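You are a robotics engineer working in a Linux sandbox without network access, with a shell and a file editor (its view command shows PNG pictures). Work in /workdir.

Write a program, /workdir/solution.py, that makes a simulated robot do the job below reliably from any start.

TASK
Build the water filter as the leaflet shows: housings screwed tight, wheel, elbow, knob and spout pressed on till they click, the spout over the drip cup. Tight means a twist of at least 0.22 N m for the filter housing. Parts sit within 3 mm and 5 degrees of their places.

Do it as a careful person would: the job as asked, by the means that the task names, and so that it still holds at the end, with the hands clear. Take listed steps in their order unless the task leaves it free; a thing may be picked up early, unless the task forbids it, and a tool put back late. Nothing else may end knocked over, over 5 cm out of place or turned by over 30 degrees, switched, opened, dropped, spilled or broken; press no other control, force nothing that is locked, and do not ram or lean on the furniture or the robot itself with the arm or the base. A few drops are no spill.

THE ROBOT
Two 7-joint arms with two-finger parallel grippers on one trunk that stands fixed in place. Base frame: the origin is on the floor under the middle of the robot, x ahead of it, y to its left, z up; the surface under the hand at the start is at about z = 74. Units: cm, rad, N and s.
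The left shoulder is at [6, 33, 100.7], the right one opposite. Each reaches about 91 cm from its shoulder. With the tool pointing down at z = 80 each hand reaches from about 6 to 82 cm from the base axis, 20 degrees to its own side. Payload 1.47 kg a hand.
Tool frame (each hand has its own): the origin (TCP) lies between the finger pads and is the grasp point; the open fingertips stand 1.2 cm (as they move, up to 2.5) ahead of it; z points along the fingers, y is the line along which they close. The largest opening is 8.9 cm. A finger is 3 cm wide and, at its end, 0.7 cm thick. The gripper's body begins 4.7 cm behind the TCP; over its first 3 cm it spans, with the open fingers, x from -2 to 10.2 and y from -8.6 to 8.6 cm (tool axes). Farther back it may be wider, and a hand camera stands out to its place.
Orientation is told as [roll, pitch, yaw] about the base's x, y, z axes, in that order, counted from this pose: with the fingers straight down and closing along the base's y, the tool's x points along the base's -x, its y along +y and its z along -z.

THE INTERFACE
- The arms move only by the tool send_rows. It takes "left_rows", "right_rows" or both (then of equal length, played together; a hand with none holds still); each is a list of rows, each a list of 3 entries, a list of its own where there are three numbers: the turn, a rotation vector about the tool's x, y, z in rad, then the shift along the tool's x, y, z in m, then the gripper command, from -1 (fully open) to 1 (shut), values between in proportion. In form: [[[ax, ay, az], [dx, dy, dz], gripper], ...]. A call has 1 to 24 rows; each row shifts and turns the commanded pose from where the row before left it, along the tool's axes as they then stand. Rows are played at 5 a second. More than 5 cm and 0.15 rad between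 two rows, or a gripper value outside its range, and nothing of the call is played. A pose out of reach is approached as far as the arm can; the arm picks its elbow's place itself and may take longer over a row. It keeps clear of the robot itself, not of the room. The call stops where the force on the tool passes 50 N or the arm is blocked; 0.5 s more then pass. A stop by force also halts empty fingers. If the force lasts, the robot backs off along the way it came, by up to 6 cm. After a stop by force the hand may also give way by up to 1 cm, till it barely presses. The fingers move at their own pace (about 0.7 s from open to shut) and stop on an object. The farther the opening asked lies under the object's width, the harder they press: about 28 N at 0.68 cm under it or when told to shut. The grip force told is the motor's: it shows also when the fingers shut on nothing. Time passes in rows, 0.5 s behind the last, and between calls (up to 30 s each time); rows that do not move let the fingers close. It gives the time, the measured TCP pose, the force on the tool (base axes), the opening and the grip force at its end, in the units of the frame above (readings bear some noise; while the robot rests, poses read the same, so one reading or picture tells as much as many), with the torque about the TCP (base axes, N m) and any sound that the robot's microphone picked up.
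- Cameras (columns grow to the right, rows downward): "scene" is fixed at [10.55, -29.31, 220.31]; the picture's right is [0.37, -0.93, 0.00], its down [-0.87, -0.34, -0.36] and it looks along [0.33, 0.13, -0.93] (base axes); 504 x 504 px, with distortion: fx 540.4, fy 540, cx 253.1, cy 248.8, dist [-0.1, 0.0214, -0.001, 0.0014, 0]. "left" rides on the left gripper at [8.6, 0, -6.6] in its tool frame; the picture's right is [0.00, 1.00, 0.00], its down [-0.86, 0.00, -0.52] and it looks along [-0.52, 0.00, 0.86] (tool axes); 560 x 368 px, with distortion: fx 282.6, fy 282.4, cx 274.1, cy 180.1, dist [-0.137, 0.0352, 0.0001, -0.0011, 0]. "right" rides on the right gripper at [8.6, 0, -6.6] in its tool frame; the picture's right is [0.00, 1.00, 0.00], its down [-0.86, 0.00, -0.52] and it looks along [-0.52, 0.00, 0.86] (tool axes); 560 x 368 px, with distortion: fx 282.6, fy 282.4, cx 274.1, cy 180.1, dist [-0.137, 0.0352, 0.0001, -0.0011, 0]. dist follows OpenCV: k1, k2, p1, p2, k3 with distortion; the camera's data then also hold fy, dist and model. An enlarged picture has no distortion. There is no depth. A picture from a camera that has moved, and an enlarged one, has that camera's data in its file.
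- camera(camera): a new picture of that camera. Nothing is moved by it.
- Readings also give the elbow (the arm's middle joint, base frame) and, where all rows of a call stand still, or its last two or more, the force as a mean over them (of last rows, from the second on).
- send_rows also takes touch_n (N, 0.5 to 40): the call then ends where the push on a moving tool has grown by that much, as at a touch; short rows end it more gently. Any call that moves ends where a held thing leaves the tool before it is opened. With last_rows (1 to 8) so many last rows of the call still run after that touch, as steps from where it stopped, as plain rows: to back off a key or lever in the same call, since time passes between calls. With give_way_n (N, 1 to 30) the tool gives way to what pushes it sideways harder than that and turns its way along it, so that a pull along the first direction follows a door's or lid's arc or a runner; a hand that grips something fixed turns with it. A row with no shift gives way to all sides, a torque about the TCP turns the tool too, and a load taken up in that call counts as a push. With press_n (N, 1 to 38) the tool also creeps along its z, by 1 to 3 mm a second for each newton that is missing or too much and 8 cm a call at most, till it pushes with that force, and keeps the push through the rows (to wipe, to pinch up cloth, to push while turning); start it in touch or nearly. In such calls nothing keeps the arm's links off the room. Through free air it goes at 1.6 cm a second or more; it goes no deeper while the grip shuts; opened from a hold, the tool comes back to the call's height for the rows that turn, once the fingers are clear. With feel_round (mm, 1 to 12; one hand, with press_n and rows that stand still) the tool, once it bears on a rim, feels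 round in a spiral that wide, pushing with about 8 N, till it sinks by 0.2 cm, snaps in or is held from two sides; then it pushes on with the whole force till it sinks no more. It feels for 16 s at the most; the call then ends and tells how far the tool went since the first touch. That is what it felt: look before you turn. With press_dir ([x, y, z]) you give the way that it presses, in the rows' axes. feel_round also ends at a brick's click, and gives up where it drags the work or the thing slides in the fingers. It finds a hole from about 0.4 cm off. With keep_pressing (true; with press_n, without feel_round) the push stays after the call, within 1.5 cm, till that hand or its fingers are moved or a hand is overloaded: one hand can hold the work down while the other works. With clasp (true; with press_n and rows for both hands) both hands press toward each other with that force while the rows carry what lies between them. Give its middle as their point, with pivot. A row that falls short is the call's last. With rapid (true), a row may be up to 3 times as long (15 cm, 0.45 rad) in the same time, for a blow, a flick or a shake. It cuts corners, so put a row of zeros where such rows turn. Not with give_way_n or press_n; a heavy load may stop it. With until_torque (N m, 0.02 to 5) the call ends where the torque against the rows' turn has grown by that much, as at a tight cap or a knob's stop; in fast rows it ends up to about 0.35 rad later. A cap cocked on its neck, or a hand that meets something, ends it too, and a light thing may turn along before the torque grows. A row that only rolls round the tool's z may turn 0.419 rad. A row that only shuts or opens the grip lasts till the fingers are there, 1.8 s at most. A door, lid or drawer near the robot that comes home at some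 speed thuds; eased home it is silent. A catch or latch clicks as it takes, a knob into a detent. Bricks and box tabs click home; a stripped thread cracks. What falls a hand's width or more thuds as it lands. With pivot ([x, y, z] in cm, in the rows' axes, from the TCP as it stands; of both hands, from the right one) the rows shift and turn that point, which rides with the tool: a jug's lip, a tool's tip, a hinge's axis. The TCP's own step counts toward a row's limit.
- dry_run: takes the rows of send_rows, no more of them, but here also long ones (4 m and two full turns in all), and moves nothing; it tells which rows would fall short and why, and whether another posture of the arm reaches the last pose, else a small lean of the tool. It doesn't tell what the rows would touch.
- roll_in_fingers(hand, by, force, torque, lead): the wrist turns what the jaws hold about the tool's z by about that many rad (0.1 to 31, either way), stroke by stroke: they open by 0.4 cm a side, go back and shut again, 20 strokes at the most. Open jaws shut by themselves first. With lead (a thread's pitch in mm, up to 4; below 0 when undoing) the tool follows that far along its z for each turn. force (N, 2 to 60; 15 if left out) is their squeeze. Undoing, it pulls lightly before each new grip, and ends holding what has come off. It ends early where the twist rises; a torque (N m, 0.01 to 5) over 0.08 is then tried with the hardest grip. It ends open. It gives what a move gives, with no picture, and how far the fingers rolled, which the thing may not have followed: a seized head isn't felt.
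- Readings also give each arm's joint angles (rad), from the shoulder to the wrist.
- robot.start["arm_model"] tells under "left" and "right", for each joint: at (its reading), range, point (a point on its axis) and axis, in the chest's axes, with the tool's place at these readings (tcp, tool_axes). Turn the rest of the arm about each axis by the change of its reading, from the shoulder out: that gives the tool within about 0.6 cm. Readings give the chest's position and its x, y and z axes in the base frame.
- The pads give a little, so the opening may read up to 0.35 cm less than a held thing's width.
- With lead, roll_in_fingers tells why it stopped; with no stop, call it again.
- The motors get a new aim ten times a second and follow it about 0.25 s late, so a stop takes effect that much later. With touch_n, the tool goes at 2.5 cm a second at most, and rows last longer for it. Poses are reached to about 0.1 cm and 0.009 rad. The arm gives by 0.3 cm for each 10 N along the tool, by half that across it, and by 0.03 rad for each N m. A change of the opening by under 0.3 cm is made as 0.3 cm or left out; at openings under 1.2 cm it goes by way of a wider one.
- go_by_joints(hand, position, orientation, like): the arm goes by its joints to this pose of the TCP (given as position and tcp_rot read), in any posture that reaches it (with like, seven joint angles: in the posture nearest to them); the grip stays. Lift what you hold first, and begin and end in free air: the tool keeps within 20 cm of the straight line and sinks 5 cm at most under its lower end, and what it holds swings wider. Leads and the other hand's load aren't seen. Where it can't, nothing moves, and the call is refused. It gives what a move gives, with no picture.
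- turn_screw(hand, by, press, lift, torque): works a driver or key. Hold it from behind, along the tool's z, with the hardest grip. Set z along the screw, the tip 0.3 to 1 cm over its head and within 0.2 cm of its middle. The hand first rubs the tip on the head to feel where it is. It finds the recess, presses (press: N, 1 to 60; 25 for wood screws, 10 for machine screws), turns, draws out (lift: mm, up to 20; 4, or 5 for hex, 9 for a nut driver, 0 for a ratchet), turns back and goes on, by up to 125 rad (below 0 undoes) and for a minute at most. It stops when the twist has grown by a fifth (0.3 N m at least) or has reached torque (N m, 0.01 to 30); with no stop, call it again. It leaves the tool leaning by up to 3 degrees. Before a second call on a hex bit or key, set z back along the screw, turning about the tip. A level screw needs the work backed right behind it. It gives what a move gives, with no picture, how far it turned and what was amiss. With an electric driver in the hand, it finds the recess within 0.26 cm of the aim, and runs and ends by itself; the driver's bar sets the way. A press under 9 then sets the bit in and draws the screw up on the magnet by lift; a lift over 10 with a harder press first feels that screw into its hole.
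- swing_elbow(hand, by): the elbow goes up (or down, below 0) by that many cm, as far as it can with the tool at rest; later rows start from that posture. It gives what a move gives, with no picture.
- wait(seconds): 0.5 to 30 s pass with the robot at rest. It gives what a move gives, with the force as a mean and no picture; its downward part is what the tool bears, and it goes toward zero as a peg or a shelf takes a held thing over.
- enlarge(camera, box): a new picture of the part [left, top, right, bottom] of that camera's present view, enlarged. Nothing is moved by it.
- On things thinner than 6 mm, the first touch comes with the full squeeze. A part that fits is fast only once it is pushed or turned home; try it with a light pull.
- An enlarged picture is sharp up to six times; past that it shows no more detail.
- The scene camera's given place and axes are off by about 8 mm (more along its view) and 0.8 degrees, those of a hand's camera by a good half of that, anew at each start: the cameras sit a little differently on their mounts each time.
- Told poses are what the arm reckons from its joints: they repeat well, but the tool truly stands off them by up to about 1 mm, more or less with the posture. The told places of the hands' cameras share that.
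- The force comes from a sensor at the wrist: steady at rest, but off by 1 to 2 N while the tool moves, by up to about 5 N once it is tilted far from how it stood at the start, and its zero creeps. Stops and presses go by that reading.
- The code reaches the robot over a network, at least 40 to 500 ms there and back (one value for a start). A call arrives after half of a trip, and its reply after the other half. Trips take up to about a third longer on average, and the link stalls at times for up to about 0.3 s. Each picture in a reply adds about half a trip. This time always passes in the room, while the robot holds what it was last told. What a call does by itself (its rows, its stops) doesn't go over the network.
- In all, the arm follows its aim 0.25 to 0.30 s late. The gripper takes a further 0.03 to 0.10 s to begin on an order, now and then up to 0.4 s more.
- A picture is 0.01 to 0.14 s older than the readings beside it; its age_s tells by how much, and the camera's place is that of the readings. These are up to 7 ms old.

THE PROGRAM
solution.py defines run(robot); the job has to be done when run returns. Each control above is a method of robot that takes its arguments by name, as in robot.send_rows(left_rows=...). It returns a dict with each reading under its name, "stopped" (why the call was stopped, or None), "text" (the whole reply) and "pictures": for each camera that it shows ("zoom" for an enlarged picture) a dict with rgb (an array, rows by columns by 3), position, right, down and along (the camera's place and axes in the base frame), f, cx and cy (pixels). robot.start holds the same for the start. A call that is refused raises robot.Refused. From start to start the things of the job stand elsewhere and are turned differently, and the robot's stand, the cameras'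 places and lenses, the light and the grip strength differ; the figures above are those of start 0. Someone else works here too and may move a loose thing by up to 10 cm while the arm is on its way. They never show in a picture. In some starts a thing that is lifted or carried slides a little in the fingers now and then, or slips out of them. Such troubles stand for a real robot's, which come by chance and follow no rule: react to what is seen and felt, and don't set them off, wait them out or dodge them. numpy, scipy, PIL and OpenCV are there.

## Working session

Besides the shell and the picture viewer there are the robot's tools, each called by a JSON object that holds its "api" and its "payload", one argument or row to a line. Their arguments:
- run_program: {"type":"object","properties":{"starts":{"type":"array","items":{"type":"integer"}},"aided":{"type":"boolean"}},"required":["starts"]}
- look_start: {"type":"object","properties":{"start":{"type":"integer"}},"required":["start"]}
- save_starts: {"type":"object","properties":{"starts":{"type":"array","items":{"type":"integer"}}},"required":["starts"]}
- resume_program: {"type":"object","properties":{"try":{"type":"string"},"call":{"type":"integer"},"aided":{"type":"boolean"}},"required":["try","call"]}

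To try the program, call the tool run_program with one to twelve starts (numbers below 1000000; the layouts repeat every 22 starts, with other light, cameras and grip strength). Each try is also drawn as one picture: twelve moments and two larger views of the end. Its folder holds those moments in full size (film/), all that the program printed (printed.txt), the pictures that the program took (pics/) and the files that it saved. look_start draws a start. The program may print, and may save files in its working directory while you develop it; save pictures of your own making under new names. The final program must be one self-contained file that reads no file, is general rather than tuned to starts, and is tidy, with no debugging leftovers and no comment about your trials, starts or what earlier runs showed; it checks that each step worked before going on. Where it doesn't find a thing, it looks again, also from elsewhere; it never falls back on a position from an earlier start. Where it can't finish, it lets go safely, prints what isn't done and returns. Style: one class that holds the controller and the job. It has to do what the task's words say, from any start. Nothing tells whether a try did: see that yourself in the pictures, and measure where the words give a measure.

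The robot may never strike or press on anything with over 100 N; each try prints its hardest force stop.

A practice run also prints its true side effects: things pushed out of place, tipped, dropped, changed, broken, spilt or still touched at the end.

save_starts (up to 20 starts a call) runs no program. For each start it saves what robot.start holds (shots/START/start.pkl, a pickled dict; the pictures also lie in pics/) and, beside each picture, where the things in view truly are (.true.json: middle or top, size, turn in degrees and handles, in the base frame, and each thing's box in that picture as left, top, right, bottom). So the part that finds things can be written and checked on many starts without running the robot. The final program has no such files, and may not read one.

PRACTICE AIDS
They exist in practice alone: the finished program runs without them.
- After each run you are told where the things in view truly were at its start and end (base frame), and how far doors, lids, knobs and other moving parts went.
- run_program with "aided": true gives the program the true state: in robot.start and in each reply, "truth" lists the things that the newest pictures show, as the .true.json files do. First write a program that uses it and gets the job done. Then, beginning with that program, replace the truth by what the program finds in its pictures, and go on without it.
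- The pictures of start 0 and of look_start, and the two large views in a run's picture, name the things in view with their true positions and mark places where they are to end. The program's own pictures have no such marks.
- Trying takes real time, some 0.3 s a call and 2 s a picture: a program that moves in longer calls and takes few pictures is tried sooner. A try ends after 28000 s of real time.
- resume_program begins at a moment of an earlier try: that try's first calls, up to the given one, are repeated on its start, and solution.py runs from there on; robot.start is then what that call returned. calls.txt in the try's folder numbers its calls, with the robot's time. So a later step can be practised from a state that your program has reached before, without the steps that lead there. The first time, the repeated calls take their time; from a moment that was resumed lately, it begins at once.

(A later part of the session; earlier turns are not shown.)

```bash
cd /workdir; ls; wc -l src/*.py; cat mk.sh; cat dev/b.sh dev/o.sh; sh dev/b.sh 029_start25 | tail -150
```

```text
__pycache__
ck
dev
lst.py
mk.sh
mk0.sh
pics
runs
shots
solution.py
src
src_old
start0
v
w
  225 src/a_geometry.py
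  165 src/b_parts.py
  400 src/c_vision.py
  312 src/d_planning.py
  138 src/e_robot.py
  154 src/f_finding.py
  168 src/g_handling.py
  213 src/h_job.py
 1775 total
cat src/[a-h]_*.py dev/dbg.py $1 > solution.py; python -m py_compile solution.py
grep -e PLACED -e TRUE -e DRAW -e TAKE -e FAIL -e STAGE -e PARK -e height -e REFUSED -e Error -e real -e heard -e 'left the tool' /workdir/runs/$1*/out.txt | sed "s|.workdir.ck.*||" | sed 's/  */ /g;s/\[ /[/g' | cut -c1-${2:-200}
grep -v -e route -e 'go_b.*[0-9] *$' -e 'z \[1.2' -e '^[0-9]* send . .* g [0-9.]* [0-9.]* *$' -e '^[0-9]* pic' -e '    found' -e SEATED /workdir/runs/$1*/out.txt | sed "s|.workdir.ck.*||" | sed 's/  */ /g;s/\[ /[/g' | cut -c1-${2:-220}
 TRUE [5.7 0.55 6.3 ] z [2.8 9.8] tilt 0 yaw 190.0
 TAKE cartridge cap left cost 0.1 lean 0 w 1.38 [47.4 -4.28 74. ]
 height [0.06 -0.03 -0. ]
 PLACED cartridge cap [-10.76 0.66 8.73] tilt 0.7
 TRUE [-10.9 0.65 10.1 ] z [9. 11.2] tilt 0 yaw 124.0
 TAKE cartridge cap right cost 0.1 lean 0 w 1.38 [53.15 -26.61 74. ]
 height [0.04 0.04 -0.01]
 PLACED cartridge cap [-2.5 0.69 8.91] tilt 0.5
 TRUE [-2.5 0.65 10.1 ] z [9. 11.2] tilt 0 yaw 189.0
 TAKE cartridge cap right cost 0.1 lean 0 w 1.38 [37.92 -29.25 74. ]
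 height [0.05 0.03 -0.04]
 PLACED cartridge cap [5.74 0.72 8.79] tilt 0.6
 TRUE [5.7 0.55 10.1 ] z [9. 11.2] tilt 0 yaw 108.0
 TAKE filter housing left cost 0.1 lean 0 w 5.5 [74.39 17.24 74. ]
 height [-0.04 -0.03 -0.02]
 PLACED filter housing [-10.77 0.62 3.91] tilt 0.4
 TRUE [-10.8 0.55 9.3 ] z [3.9 14.7] tilt 0 yaw 114.0
 TAKE filter housing left cost 0.0 lean 0 w 5.5 [65.55 7.38 77.91]
 PLACED filter housing [-10.68 0.79 3.18] tilt 2.6
 TAKE filter housing left cost 3.7 lean 60 w 5.5 [39.53 27.41 76.75]
 height [-0.11 -0.07 0.01]
 PLACED filter housing [-2.45 0.6 3.91] tilt 1.2
 TRUE [-2.6 0.65 9.3 ] z [3.9 14.7] tilt 0 yaw 301.0
 TAKE filter housing left cost 0.0 lean 0 w 5.5 [65.44 -1.01 77.91]
 PLACED filter housing [-2.45 0.59 3.08] tilt 1.1
 TRUE [-2.5 0.65 8.7 ] z [3.3 14.1] tilt 0 yaw 287.0
 TAKE filter housing left cost 3.9 lean 60 w 5.5 [75.02 23.89 76.75]
 height [0.13 0.14 0.63]
 height 0.08136447105444233
 PLACED filter housing [5.74 0.64 3.93] tilt 0.4
 TRUE [5.8 0.65 9.3 ] z [3.9 14.7] tilt 0 yaw 301.0
 TAKE filter housing right cost 0.1 lean 0 w 5.5 [65.54 -9.13 77.93]
 PLACED filter housing [5.83 0.62 3.12] tilt 1.0
 TRUE [5.8 0.55 8.7 ] z [3.3 14.1] tilt 0 yaw 289.0
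 TAKE top bar left cost 0.6 lean 0 w 2.56 [44.79 3.98 74. ]
 height [0.05 0.01 0.13]
 PLACED top bar [-2.45 0.66 12.56] tilt 0.4
 TRUE [-2.5 0.65 14.1 ] z [12.7 15.5] tilt 0 yaw 180.0
 TAKE knob right cost 2.3 lean 30 w 2.34 [86.84 -33.26 74. ]
 height [0.02 -0.01 0.05]
 height [0.06 0.02 0.01]
364 send r {'press_n': 25} p [61.48 -19.38 80.41] F [-10.6 -2.9 24.1] M [-0.15 -0.04 -0.05] g 2.36 28.0 heard: snap heard: snap
 height [0.1 0.05 -0.27]
 height [0.37 0.03 -0.93]
 PLACED knob [15.95 -2.85 3.03] tilt 1.8
 TAKE elbow right cost 4.4 lean 75 w 3.3 [57.47 -35.9 74.89]
 height [0.01 -0.08 0.48]
 height 0.44666952342177524
 height [-0.01 0.02 0.42]
 height 0.36456919898965623
 height [0.03 0.04 0.28]
 PLACED elbow [-2.56 0.57 14.07] tilt 1.3
 TAKE elbow left cost 2.0 lean 15 w 3.3 [65.41 -0.75 88.07]
 height [-0.02 0.03 1.04]
 height -0.08777504668651659
 height [-0.05 0.03 -0.13]
421 send l {'press_n': 25} p [66.24 13.24 81.22] F [-13.5 4.7 24.3] M [0.1 0.38 -0.08] g 3.32 28.6 heard: snap heard: snap
 height [-0.05 0.05 -0.27]
 height [-0.09 -0.02 -0.66]
 PLACED elbow [-16.23 0.59 3.06] tilt 0.4
 TAKE wheel right cost 1.0 lean 0 w 3.2 [76.57 -37.9 74. ]
 height [0.04 0.1 0.39]
 height [0.1 0.1 0.26]
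444 send r {'press_n': 25} p [65.47 -1.01 91.96] F [-9.6 -4.5 25.1] M [-0.19 0.2 0.06] g 3.16 28.3 heard: snap heard: snap
 height [0.09 0.13 0.14]
 height [0.16 0.39 -1.37]
 PLACED wheel [-2.52 0.61 14.45] tilt 4.3
 TAKE spout collar right cost 2.8 lean 15 w 3.54 [47.6 -16.8 74. ]
 height [0.1 0.01 0.16]
 PLACED spout collar [13.53 2.01 2.88] tilt 4.7
 TRUE [13.7 1.95 3.8 ] z [2.8 4.7] tilt 0 yaw 160.0
 TAKE spout collar right cost 3.7 lean 15 w 3.54 [66.84 -16.93 76.88]
 height [0.02 0.05 1.85]
 height -0.03577127225779009
 PLACED spout collar [13.42 2.02 2.94] tilt 5.2
 TRUE [13.6 2.05 3.8 ] z [2.8 4.7] tilt 0 yaw 203.0
 TAKE spout collar right cost 3.9 lean 15 w 3.54 [66.88 -16.85 76.94]
 height [-0.01 0.01 0.23]
 PLACED spout collar [13.48 2.02 3.02] tilt 4.9
 TRUE [13.7 1.95 3.8 ] z [2.8 4.7] tilt 0 yaw 218.0
 TAKE spout collar right cost 3.9 lean 15 w 3.54 [66.87 -16.89 77.02]
 height [-0.01 0.03 0.31]
 height 0.00495143747407667
 PLACED spout collar [13.41 2.08 2.93] tilt 5.9
 TRUE [13.6 2.05 3.8 ] z [2.8 4.7] tilt 0 yaw 210.0
 TAKE spout collar right cost 4.6 lean 15 w 3.54 [66.92 -16.86 76.93]
 height [0.03 0. 0.32]
 height 0.1045356961385977
 PLACED spout collar [13.56 2.04 2.93] tilt 4.2
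 TRUE [13.7 1.95 3.8 ] z [2.8 4.7] tilt 0 yaw 211.0
 TAKE drip cup left cost 0.3 lean 0 w 5.82 [38.74 -10.76 74. ]
 height [0.03 -0.08 0.07]
 PLACED drip cup [13.66 -8.39 0.78] tilt 0.8
 TRUE [13.7 -8.45 1.9 ] z [0.8 3. ] tilt 0 yaw 100.0
 STAGE drip grid 2.0 [44.07 0.11 74.25]
 TAKE drip grid right cost 1.5 lean 15 w 5.1 [45.76 -42.87 74. ]
 height [-0.02 0.11 0.04]
 TAKE drip grid left cost 0.5 lean 0 w 5.1 [44.08 0.29 74. ]
 height [0.06 -0.05 0.19]
 PLACED drip grid [13.58 -8.53 1.02] tilt 7.3
 TRUE [13.7 -8.35 2.5 ] z [1.2 3.8] tilt 0 yaw 180.0
 FAILURE no hand can get at the drip grid
 TAKE spout right cost 1.7 lean 15 w 1.2 [69.18 -41.49 74.9 ]
 height [-0. -0.02 1.76]
 height 0.14637917977567838
 height [0.45 0.14 0.13]
612 send r {'press_n': 25} p [66.84 -17. 88.91] F [-11.5 -5.6 23.7] M [-0.17 0.17 0.06] g 1.2 27.6 heard: snap heard: snap
 height [0.41 0.04 -0.04]
 height [0.8 -0.09 -1.87]
 PLACED spout [13.34 1.85 2.92] tilt 2.1
 TRUE [13.7 1.95 3.8 ] z [2.8 4.7] tilt 0 yaw 211.0
 TAKE spout right cost 0.5 lean 0 w 1.2 [66.71 -16.7 76.92]
624 send r p [66.66 -17.12 95.4 ] F [-0.6 0.4 -0.8] M [-0.06 -0.1 0. ] g 1.2 28.5 heard: pop heard: pop
 height [-0.01 0.09 1.33]
 height -0.2047263435577662
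 height [0.35 0.1 -0.28]
633 send r {'press_n': 25} p [67.01 -16.94 88. ] F [-10.8 -3.1 22.3] M [-0.07 0.14 0.06] g 1.2 27.6 heard: snap heard: snap
 height [0.44 0.08 -0.74]
 height [0.91 0.02 -2.57]
 PLACED spout [13.58 2.03 2.78] tilt 0.4
 TRUE [13.7 1.95 3.8 ] z [2.8 4.7] tilt 0 yaw 211.0
 TAKE spout left cost 2.0 lean 30 w 1.2 [66.79 -17.04 76.78]
647 send l p [65.72 -17.1 95.88] F [0.3 -0.3 1. ] M [0.07 0.12 -0.01] g 1.2 27.7 heard: pop heard: pop
 height [-0.01 -0.12 1.4 ]
 height 1.287992900960134
 height [0.06 -0.03 1.38]
 height 1.2851215804745948
 height [-0.09 -0.03 1.08]
 height -0.6243395236139122
 height [-0.08 -0.32 -0.69]
670 send l {'press_n': 25} p [65.37 -17.44 88.4 ] F [-9.7 10.6 24.1] M [0.33 0.17 0.12] g 1.2 27.6 heard: snap heard: snap
 height [0.02 -0.27 -0.79]
 height [0.26 -0.21 -1.29]
673 send l p [65.28 -17.71 91.76] F [0.3 -0.2 1.5] M [0.06 0.17 -0.01] g 2.0 0.1 heard: pop heard: pop
 PLACED spout [13.42 1.56 3.12] tilt 2.1
 TRUE [13.7 1.85 3.8 ] z [2.8 4.7] tilt 0 yaw 211.0
 TAKE spout left cost 2.2 lean 30 w 1.2 [66.2 -16.92 77.12]
 height [0.13 -0.06 1.54]
 height 1.4433796520055608
 height [0.04 -0.04 1.34]
 height 1.2281537338818111
 height [0.02 0.08 1.27]
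 height 1.2110553126336754
 FAILURE the spout does not go into its place
 FAILURE no hand can get at the spout
 FAILURE no hand can get at the spout
 self.note("FAILURE", failure)
 if s.fails > MAXFAIL: raise SystemError('enough')
SystemError: enough
 real 1462 s, cpu 76 s, sim 1622 s
```

```bash
cd /workdir; cat src/a_geometry.py src/b_parts.py
```

```text
"""Builds the water filter kit as its leaflet shows, with two arms and their hand cameras.

Lengths are in cm, angles in rad, forces in N. A pose is a 4 x 4 matrix. A part's own frame has
its origin under the part and z along its axis.
"""
from collections import namedtuple
from functools import cache
from itertools import product
from types import SimpleNamespace

import cv2
import numpy as np
from scipy.spatial.transform import Rotation

X, Y, Z = np.eye(3)
TABLE, TABLE_FRONT = 74.0, 30.0
HANDS = ("left", "right")
FINGERS_DOWN = np.diag([-1.0, 1.0, -1.0])
WIDEST = 8.88
CROSSING = 20
STILL = (np.zeros(3), np.zeros(3))
EIGHTHS = np.arange(8) * np.pi / 4


# ---------------------------------------------------------------- poses

def unit(v):
    return v / np.maximum(np.linalg.norm(v, axis=-1, keepdims=True), 1e-9)


def turn(vector):
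    return cv2.Rodrigues(np.array(vector, float))[0]


def turn_vector(matrix):
    return Rotation.from_matrix(matrix).as_rotvec()


def pose(place=(0, 0, 0), axes=np.eye(3)):
    result = np.eye(4)
    result[:3, :3], result[:3, 3] = axes, place
    return result


def yawed(place, yaw):
    return pose(place, turn(Z * yaw))


def turns_of(count):
    """A full turn about z, in so many even steps."""
    return np.array([yawed((0, 0, 0), 2 * np.pi * index / count) for index in range(count)])


def is_upright(frame):
    return frame[2, 2] > 0.98


def twisted(twist):
    return pose(twist[:3], turn(twist[3:]))


def inverse(frame):
    return pose(-frame[:3, 3] @ frame[:3, :3], frame[:3, :3].T)


def carry(frame, points):
    return np.asarray(points, float) @ frame[:3, :3].T + frame[:3, 3]


def shifted(frame, shift):
    return pose(shift) @ frame


def axes_along(z, y_hint=Y):
    """Right-handed axes with the given z, and y as near to the hint as it can be."""
    z = unit(np.array(z, float))
    x = np.cross(y_hint, z)
    x = unit(x if np.linalg.norm(x) > 1e-6 else np.cross(Z, z) + np.cross(X, z))
    return np.column_stack([x, np.cross(z, x), z])


def heading(vector):
    return np.arctan2(vector[1], vector[0])


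def angle_between(a, b):
    return np.arccos(np.clip(unit(np.array(a, float)) @ unit(np.array(b, float)), -1, 1))


# ---------------------------------------------------------------- shapes

Solid = namedtuple("Solid", "frame half bore is_round has_rims")


def tube(low, high, radius, bore=0.0, at=(0, 0, 0), along=Z, has_rims=True):
    axes = axes_along(along)
    return Solid(pose(np.array(at) + axes[:, 2] * (low + high) / 2, axes),
                 np.array([radius, radius, (high - low) / 2]), bore, True, has_rims)


def box(low, high, frame=np.eye(4), has_rims=True):
    low, high = np.array(low, float), np.array(high, float)
    return Solid(frame @ pose((low + high) / 2), (high - low) / 2, 0.0, False, has_rims)


def shape_of(solids):
    """Packs solids into arrays."""
    frames, half, bore, is_round, _ = (np.array(column) for column in zip(*solids))
    return SimpleNamespace(solids=solids, frames=frames, half=half, bore=bore, is_round=is_round, creases={})


def creases(shape, spacing):
    """Points and tangents along a shape's rims and corners."""
    points, tangents = [], []
    for frame, half, bore, is_round, _ in (solid for solid in shape.solids if solid.has_rims):
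        if is_round:
            for radius in filter(None, (half[0], bore)):
                a = np.linspace(0, 2 * np.pi, max(12, int(2 * np.pi * radius / spacing)), False)
                for z in (-half[2], half[2]):
                    points.append(carry(frame, np.c_[radius * np.cos(a), radius * np.sin(a), z + 0 * a]))
                    tangents.append(np.c_[-np.sin(a), np.cos(a), 0 * a] @ frame[:3, :3].T)
            continue
        for axis in range(3):
            steps = np.arange(0.3 - half[axis], half[axis] - 0.2, spacing * 2)
            for signs in ((1, 1), (1, -1), (-1, 1), (-1, -1)):
                line = np.tile(np.insert(signs, axis, 0) * half, (len(steps), 1))
                line[:, axis] = steps
                points.append(carry(frame, line))
                tangents.append(np.tile(frame[:3, axis], (len(steps), 1)))
    return np.vstack(points), np.vstack(tangents)


def limbs(shape, eye, spacing):
    """Points and tangents along the lines where round solids turn away from the eye."""
    points, tangents = [np.empty((0, 3))], [np.empty((0, 3))]
    for frame, half, _, is_round, _ in shape.solids:
        local = (eye - frame[:3, 3]) @ frame[:3, :3]
        distance = np.hypot(local[0], local[1])
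        z = np.arange(0.12 - half[2], half[2] - 0.1, spacing)
        if is_round and distance > 1.2 * half[0]:
            for side in (-1, 1):
                a = heading(local) + side * np.arccos(half[0] / distance)
                points.append(carry(frame, np.c_[half[0] * np.cos(a) + 0 * z, half[0] * np.sin(a) + 0 * z, z]))
                tangents.append(np.tile(frame[:3, 2], (len(z), 1)))
    return np.vstack(points), np.vstack(tangents)


def hidden(shape, points, eye, grow=-0.03):
    """Which points the shape hides from the eye; all in the shape's frame."""
    axes, middles = shape.frames[:, :3, :3], shape.frames[:, None, :3, 3]
    start = (points - middles) @ axes
    way = (eye - points) @ axes + 1e-12
    half = shape.half[:, None] + grow
    first, second = (-half - start) / way, (half - start) / way
    near = np.minimum(first, second).max(-1).clip(0)
    far = np.maximum(first, second).min(-1).clip(None, 1)
    a = (way[..., :2] ** 2).sum(-1)
    b = (way * start)[..., :2].sum(-1)
    c = (start[..., :2] ** 2).sum(-1)

    def within(radius):
        root = np.sqrt((b * b - a * (c - radius ** 2)).clip(0))
        return (-b - root) / a, (root - b) / a

    enter, leave = within(half[..., 0])
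    is_round = shape.is_round[:, None]
    near, far = np.where(is_round, np.maximum(near, enter), near), np.where(is_round, np.minimum(far, leave), far)
    enter, leave = within(shape.bore[:, None] - grow)
    through_bore = (shape.bore[:, None] > 0) & (enter <= near) & (far <= leave)
    return ((near < far) & ~through_bore).any(0)


def distance_to(shape, points):
    """Signed distance from each point to the shape."""
    local = np.abs((points - shape.frames[:, None, :3, 3]) @ shape.frames[:, :3, :3])
    beyond = local - shape.half[:, None]
    radial = np.hypot(local[..., 0], local[..., 1])
    radial = np.maximum(radial - shape.half[:, None, 0], np.where(shape.bore > 0, shape.bore, -1e3)[:, None] - radial)
    beyond[shape.is_round, :, 0] = radial[shape.is_round]
    beyond[shape.is_round, :, 1] = -1e3
    return (np.linalg.norm(beyond.clip(0), axis=-1) + beyond.max(-1).clip(None, 0)).min(0)


def skin(shape, spacing):
    """Points spread over a shape's outside."""
    points = []
    for frame, half, bore, is_round, _ in shape.solids:
        x, y, z = (np.linspace(-h, h, int(2 * h / spacing) + 2) for h in half)
        if is_round:
            radii = np.linspace(half[0], bore, int((half[0] - bore) / spacing) + 2)
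            rings = [(half[0], level) for level in z] + [(r, level) for r in radii[1:] for level in z[[0, -1]]]
            for radius, level in rings:
                a = np.linspace(0, 2 * np.pi, int(2 * np.pi * radius / spacing) + 1, False)
                points.append(carry(frame, np.c_[radius * np.cos(a), radius * np.sin(a), level + 0 * a]))
        else:
            grid = np.stack(np.meshgrid(x, y, z), -1).reshape(-1, 3)
            points.append(carry(frame, grid[(np.abs(grid) > np.array(half) - 1e-6).any(1)]))
    return np.vstack(points)


def fingertip(gap):
    """How far the fingertips stand ahead of the TCP; they swing on an arc."""
    return np.sqrt(5.5 ** 2 - (gap / 2 - 0.9) ** 2) - 3.0


def fingers(gap):
    """The solids of both fingers and their links, in the tool's frame."""
    tip, pad = fingertip(gap), gap / 2
    return [solid for side in (np.eye(4), yawed((0, 0, 0), np.pi)) for solid in (
        box((-1.55, pad, tip - 1.2), (1.55, pad + 0.7, tip), side),
        box((-1.55, pad, tip - 4.3), (1.55, pad + 1.3, tip - 1.2), side),
        box((-1.3, pad, tip - 5.2), (1.3, pad + 2.0, tip - 4.0), side),
        box((-1.3, pad, tip - 6.4), (1.3, pad + 3.6, tip - 5.2), side),
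        box((-0.8, pad, tip - 9.5), (0.8, 5.8 + 0.33 * gap, tip - 6.4), side))]


HAND_BODY = [box((-2.4, -5.3, -8), (2.4, 5.3, -4.7)), box((-3.6, -5.3, -15), (3.6, 5.3, -8)),
             box((-5.7, -2.2, -12.2), (-3, 2.2, -8.2)), box((7.3, -1.5, -10.3), (11.2, 1.5, -6.5)),
             box((3, -0.6, -13), (8, 0.6, -9)), tube(-19, -15, 5.4)]
BODY_POINTS = skin(shape_of(HAND_BODY), 1.3)


@cache
def hand_points(gap):
    return np.vstack([skin(shape_of(fingers(gap)), 0.7), BODY_POINTS])


# ---------------------------------------------------------------- the kit

COLOURS = {  # brightness, warmth and greenness beside the table's wood: means, then spreads
    "wood": ((-0.1, 0.03, 0.0), (0.7, 0.17, 0.06)), "white": ((0.4, -0.5, -0.04), (0.35, 0.18, 0.06)),
    "grey": ((-0.3, -0.6, -0.05), (0.35, 0.15, 0.06)), "black": ((-0.75, -0.53, -0.06), (0.45, 0.18, 0.06)),
    "glass": ((0.05, -0.72, -0.03), (0.3, 0.18, 0.06)), "chrome": ((0.1, -0.48, -0.04), (0.7, 0.22, 0.07)),
    "blue": ((-0.4, -1.42, -0.1), (0.5, 0.35, 0.12)), "red": ((-0.25, 0.4, -0.36), (0.5, 0.3, 0.14)),
    "orange": ((-0.25, 0.48, -0.1), (0.5, 0.2, 0.07)), "yellow": ((0.0, 0.65, 0.3), (0.5, 0.35, 0.14)),
    "green": ((-0.5, -0.8, 0.45), (0.5, 0.35, 0.2))}
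UPRIGHT, SIDE, OTHER_SIDE, OVER = (0, 0, 0), (0, 90, 0), (0, -90, 0), (0, 180, 0)


def hold(width, span, floors, spins=(0.0,), at=(0, 0, 0), turned=(0, 0, 0), cost=0.0):
    """A line that the jaws can close on: its width, its span, and the floors the fingers may reach down to."""
    return SimpleNamespace(width=width, span=span, floors=floors, spins=spins, cost=cost,
                           frame=pose(at, turn(np.radians(turned))))


def grasps_of(shape, holds):
    """The tool poses in which a shape can be gripped, the best first."""
    grasps = []
    for hold, lean, back in product(holds, np.radians(np.arange(-90, 91, 15)), (0, 0.75, 1.5)):
        side, tip, axes = 1 if lean >= 0 else -1, fingertip(hold.width), turn(Y * lean) @ FINGERS_DOWN
        for (rank, floor), spin in product(enumerate(hold.floors), hold.spins):
            corner = np.array([side * (1.55 * np.cos(2 * lean) + back), 0, floor])
            tool = pose(corner - axes @ [-1.55 * side, 0, tip], axes)
            x, _, z = carry(inverse(tool), np.outer(np.linspace(*hold.span, 20), Z)).T
            covered = np.mean((np.abs(x) < 1.3) & (z < tip) & (z > tip - 4.3))
            tool = hold.frame @ yawed((0, 0, 0), spin) @ tool
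            if covered > 0.45 and distance_to(shape, carry(tool, hand_points(hold.width + 0.3)[::2])).min() > 0:
                cost = hold.cost + 0.5 * rank + 1.5 * abs(lean) + 0.3 * (side < 0) + 0.5 * back + 2 * (1 - covered)
                grasps.append(SimpleNamespace(tool=tool, width=hold.width, lean=angle_between(tool[:3, 2], -Z), cost=cost))
    return sorted(grasps, key=lambda grasp: grasp.cost)


def kind(name, holds=(), symmetry=24, rests=(UPRIGHT,), raised=(), **solids):
    """A kind of thing, with its solids by colour.

    rests are the turns that it may lie in on the table, raised the heights at which it may stand on a holder.
    """
    shape = shape_of([solid for group in solids.values() for solid in group])
    coats = [skin(shape_of(group), 0.2) for group in solids.values()]
    tints = np.repeat([list(COLOURS).index(colour) for colour in solids], [len(coat) for coat in coats])
    order = np.random.default_rng(0).permutation(len(tints))
    shape.skin, shape.tints = np.vstack(coats)[order], tints[order]
    rests = [pose(-Z * (shape.skin @ tilt[2]).min() * (tilt[2, 2] < 1), tilt) for tilt in map(turn, np.radians(rests))]
    return SimpleNamespace(name=name, solids=solids, shape=shape, symmetry=symmetry, rests=rests,
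                           raised=[pose(Z * height) for height in raised], grasps=grasps_of(shape, holds))


def fingertips_on(gap):
    """A place to press on, as a kind of thing whose grasps set the lower edge of the fingertips on it."""
    place = kind("place to press on", grey=[tube(0, 0.1, 0.1)])
    for lean in np.radians((0, 15, -15, 30, -30, 50)):
        axes = turn(Y * lean) @ FINGERS_DOWN
        tool = pose(-axes @ (-1.55 * np.sign(lean), 0, fingertip(gap)), axes)
        place.grasps.append(SimpleNamespace(tool=tool, width=gap, lean=abs(lean), cost=2 * abs(lean)))
    return place


def bend(middle, radius, first, last, thickness):
    """A pipe's bend in the y-z plane, as short tubes."""
    angles = np.linspace(first, last, 5)
    knots = middle + radius * np.c_[0 * angles, np.cos(angles), np.sin(angles)]
    return [tube(0, np.linalg.norm(b - a), thickness, at=a, along=b - a, has_rims=False) for a, b in zip(knots, knots[1:])]


STAGES = [np.array([x, 0.6, 0]) for x in (-10.83, -2.53, 5.77)]
INLET, OUTLET = np.array([-16.22, 0.6, 0]), np.array([13.59, 2.0, 0])
VALVE, HOLDER = np.array([16.02, -2.79, 0]), np.array([13.59, -8.4, 0])

BASE = kind("base", symmetry=1,
            white=[box((-18.02, -4.75, 0.45), (18.02, 4.75, 2.52)), box((-17.7, -4.44, 2.5), (17.7, 4.44, 2.8), has_rims=False),
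                   tube(2.8, 4.7, 1.09, 0.6, OUTLET), tube(2.8, 4.32, 0.99, 0.48, INLET),
                   tube(0.3, 1.4, 3.43, 2.96, HOLDER), tube(0.3, 0.7, 2.96, at=HOLDER, has_rims=False),
                   *(tube(2.8, 4.29, 2.24, 1.93, at) for at in STAGES)],
            blue=[tube(2.8, 4.57, 0.61, at=at) for at in STAGES],
            chrome=[tube(2.8, 3.2, 0.86, at=VALVE), tube(3.2, 4.23, 0.4, at=VALVE)])
RING = kind("sealing ring", [hold(0.98, (0.08, 0.5), (0.08,), (0, np.pi), Y * 2.26)], raised=[1.2],
            red=[tube(0, 0.4, 2.78, 2.32)])
SEDIMENT, CARBON, MINERAL = (
    kind(f"{name} cartridge", [hold(3.56, (4.4, 7), (4.4,)), hold(3.56, (2.4, 5), (2.4,), cost=1.0)], rests=[UPRIGHT, SIDE],
         **{colour: [tube(0, 6.87, 1.78, 0.64)]})
    for name, colour in (("sediment", "white"), ("carbon", "black"), ("mineral", "orange")))
CAP = kind("cartridge cap", [hold(1.38, (1.1, 2.15), (1.1,)), hold(4.32, (0.25, 1), (0.25,), cost=1.0)],
           blue=[tube(0, 0.98, 2.16), tube(0.98, 2.12, 0.68)])
HOUSING = kind("filter housing", [hold(5.5, (7.1, 9.25), (7.1,)), hold(5.38, (3.6, 6.2), (3.6,), cost=1.0),
                                  hold(5.38, (-3.4, -0.8), (-3.4,), turned=OVER, cost=2.0)], rests=[UPRIGHT, SIDE],
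               glass=[tube(0, 6.97, 2.69)], white=[tube(6.97, 9.3, 2.75), tube(9.3, 10.72, 0.59)])
BAR = kind("top bar", [hold(2.56, (1.2, 2.75), (1.2,), np.arange(6) * np.pi / 6)], symmetry=2,
           blue=[tube(0, 2.72, 1.3, 0.64), *(solid for side in (-1, 1) for solid in (
               tube(0, 1.12, 1.3, 0.64, X * side * 8.3), box((side * 4.15 - 3.1, -0.79, 0.1), (side * 4.15 + 3.1, 0.79, 1.04))))])
KNOB = kind("knob", [hold(2.34, (0.5, 2.0), (0.5,)), hold(2.34, (-1.5, 0), (-1.5,), turned=OVER, cost=2.0)],
            rests=[UPRIGHT, SIDE], green=[tube(0, 1.98, 1.17)])
WHEEL = kind("wheel", [hold(3.2, (1.1, 2.1), (1.1, 0.5)), hold(3.2, (-2.05, -1.05), (-2.05, -2.7), turned=OVER, cost=2.0),
                       hold(2.15, (-0.5, 0.5), (-0.7,), at=Z * 1.07, turned=(90, 0, 0), cost=2.5)],
             rests=[UPRIGHT, SIDE, OVER], raised=[1.4], yellow=[tube(0, 1.0, 0.59), tube(1.0, 2.11, 1.61)])
ELBOW = kind("elbow", [hold(1.8, (1.6, 3.5), (1.6,), (np.pi / 2, -np.pi / 2)),
                       hold(3.3, (2.0, 3.35), (1.6, 1.0, 0.4), (0, np.pi), Y * 0.74, cost=0.5),
                       *(hold(3.3, (-0.6, 0.6), (-0.75,), (0, np.pi), (0, 0.74, 2.67), side, 1.5) for side in (SIDE, OTHER_SIDE)),
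                       *(hold(3.55, (-0.45, 0.45), (-0.75,), (np.pi / 2, -np.pi / 2), Z * 1.78, side, 2.5) for side in (SIDE, OTHER_SIDE)),
                       *(hold(width, (-0.35, 0.35), (-0.75,), (spin, spin + np.pi), at, side, 3.0) for side in (SIDE, OTHER_SIDE)
                         for width, spin, at in ((1.0, 0, Z * 0.35), (1.46, np.pi / 2, (0, 1.9, 2.67))))],
             symmetry=1, rests=[SIDE, OTHER_SIDE], raised=[1.13],
             grey=[tube(0, 1.27, 0.5), tube(1.27, 3.55, 0.9),
                   tube(0.6, 2.05, 0.63, at=Z * 2.67, along=Y, has_rims=False),
                   tube(2.05, 2.39, 0.73, at=Z * 2.67, along=Y, has_rims=False)])
COLLAR = kind("spout collar", [hold(3.54, (0.25, 1.3), (0.25,))], chrome=[tube(0, 1.3, 1.75, 1.13), tube(1.3, 1.92, 1.42, 1.13)])
CUP = kind("drip cup", [hold(5.82, (0.9, 2.15), (0.9,))], grey=[tube(0, 2.13, 2.91, 2.6), tube(0, 0.3, 2.6)])
GRID = kind("drip grid", [hold(5.1, (1.7, 2.55), (1.9, 0.5))], chrome=[tube(0, 2.5, 2.54)])
SPOUT = kind("spout", [hold(1.2, (8.5, 11), (9.0,), (np.pi / 2, -np.pi / 2))], symmetry=1, rests=[SIDE, OTHER_SIDE], raised=[0.9],
             chrome=[tube(0, 1.5, 0.6), tube(1.5, 2.0, 1.3), tube(2.0, 9.7, 0.6, has_rims=False),
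                     *bend(np.array([0, -3, 9.7]), 3, 0, np.pi / 2, 0.6),
                     tube(3, 7.5, 0.6, at=Z * 12.7, along=-Y, has_rims=False),
                     *bend(np.array([0, -7.5, 9.7]), 3, np.pi / 2, np.pi, 0.6),
                     tube(8.1, 9.7, 0.6, at=Y * -10.5, has_rims=False)])
STAND = kind("spout's stand", symmetry=1, wood=[box((-2.55, -17.8, 0), (2.55, 2.5, 2.4))],
             black=[tube(2.4, 2.41, 0.56, at=Y * -9.7), tube(2.4, 2.41, 0.66, at=Y * -15.2)])
NEXT_KIT = kind("kit next to the filter's", symmetry=1, wood=[box((-1.7, -4.9, 0), (6.6, 16, 2.4))],
                green=[tube(2.4, 7.7, 0.5, at=Y * y) for y in (0, 6, 12)],
                chrome=[tube(2.4, top, radius, at=(4.7, y, 0), has_rims=False)
                        for top, radius in ((10, 1.3), (14.9, 0.7)) for y in (-3.1, 2.9, 8.9)],
                white=[box((12.6, -8.2, 0), (21.1, -3.8, 8.2)), box((12.5, 0.1, 0), (24.7, 16, 1.5))])
SPOT, RING_RIM = fingertips_on(0), fingertips_on(5.1)
SEARCH_ORDER = [[BAR, RING, CAP, MINERAL, KNOB, WHEEL, HOUSING], [CUP, SEDIMENT, CARBON, GRID, COLLAR], [ELBOW, SPOUT]]


def thing_at(kind, frame, score=1.0):
    """A thing as it is known: how sure that is, whether it lies flat, and whether it is screwed or clicked fast."""
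    return SimpleNamespace(kind=kind, frame=frame, score=score, flat=True, fast=False)


def among(item, items):
    return any(item is other for other in items)


def seat(kind, at, height, depth, drop=0.0, clicks=False):
    """A part's place on the base, how deep it goes in there, and how far above it the fingers let go."""
    frame = pose(at + Z * height)
    return SimpleNamespace(kind=kind, frame=frame, frames=frame @ turns_of(kind.symmetry), depth=depth, drop=drop, clicks=clicks)


SEATS = [*(seat(RING, at, 2.8, 0.2, drop=1.65) for at in STAGES),
         *(seat(kind, at, 2.8, 1.8) for kind, at in zip((SEDIMENT, CARBON, MINERAL), STAGES)),
         *(seat(CAP, at, 9.0, 0.8) for at in STAGES),
         *(seat(HOUSING, at, 3.3, 7.5, drop=0.6) for at in STAGES),
         seat(BAR, STAGES[1], 12.55, 1.5), seat(KNOB, VALVE, 3.2, 1.13, clicks=True),
         seat(ELBOW, INLET, 3.15, 1.25, clicks=True), seat(WHEEL, STAGES[1], 14.25, 1.05, clicks=True),
         seat(COLLAR, OUTLET, 2.8, 1.95), seat(CUP, HOLDER, 0.7, 0.74), seat(GRID, HOLDER, 1.0, 1.87),
         seat(SPOUT, OUTLET, 3.25, 1.5, clicks=True)]


def built(seats):
    """The base with a part in each of these seats, as one kind of thing."""
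    solids = dict(BASE.solids)
    for seat in seats:
        for colour, group in seat.kind.solids.items():
            solids[colour] = solids.get(colour, []) + [solid._replace(frame=seat.frame @ solid.frame) for solid in group]
    return kind("base", symmetry=1, **solids)


def last_seat(kind):
    return [seat for seat in SEATS if seat.kind is kind][-1]
```

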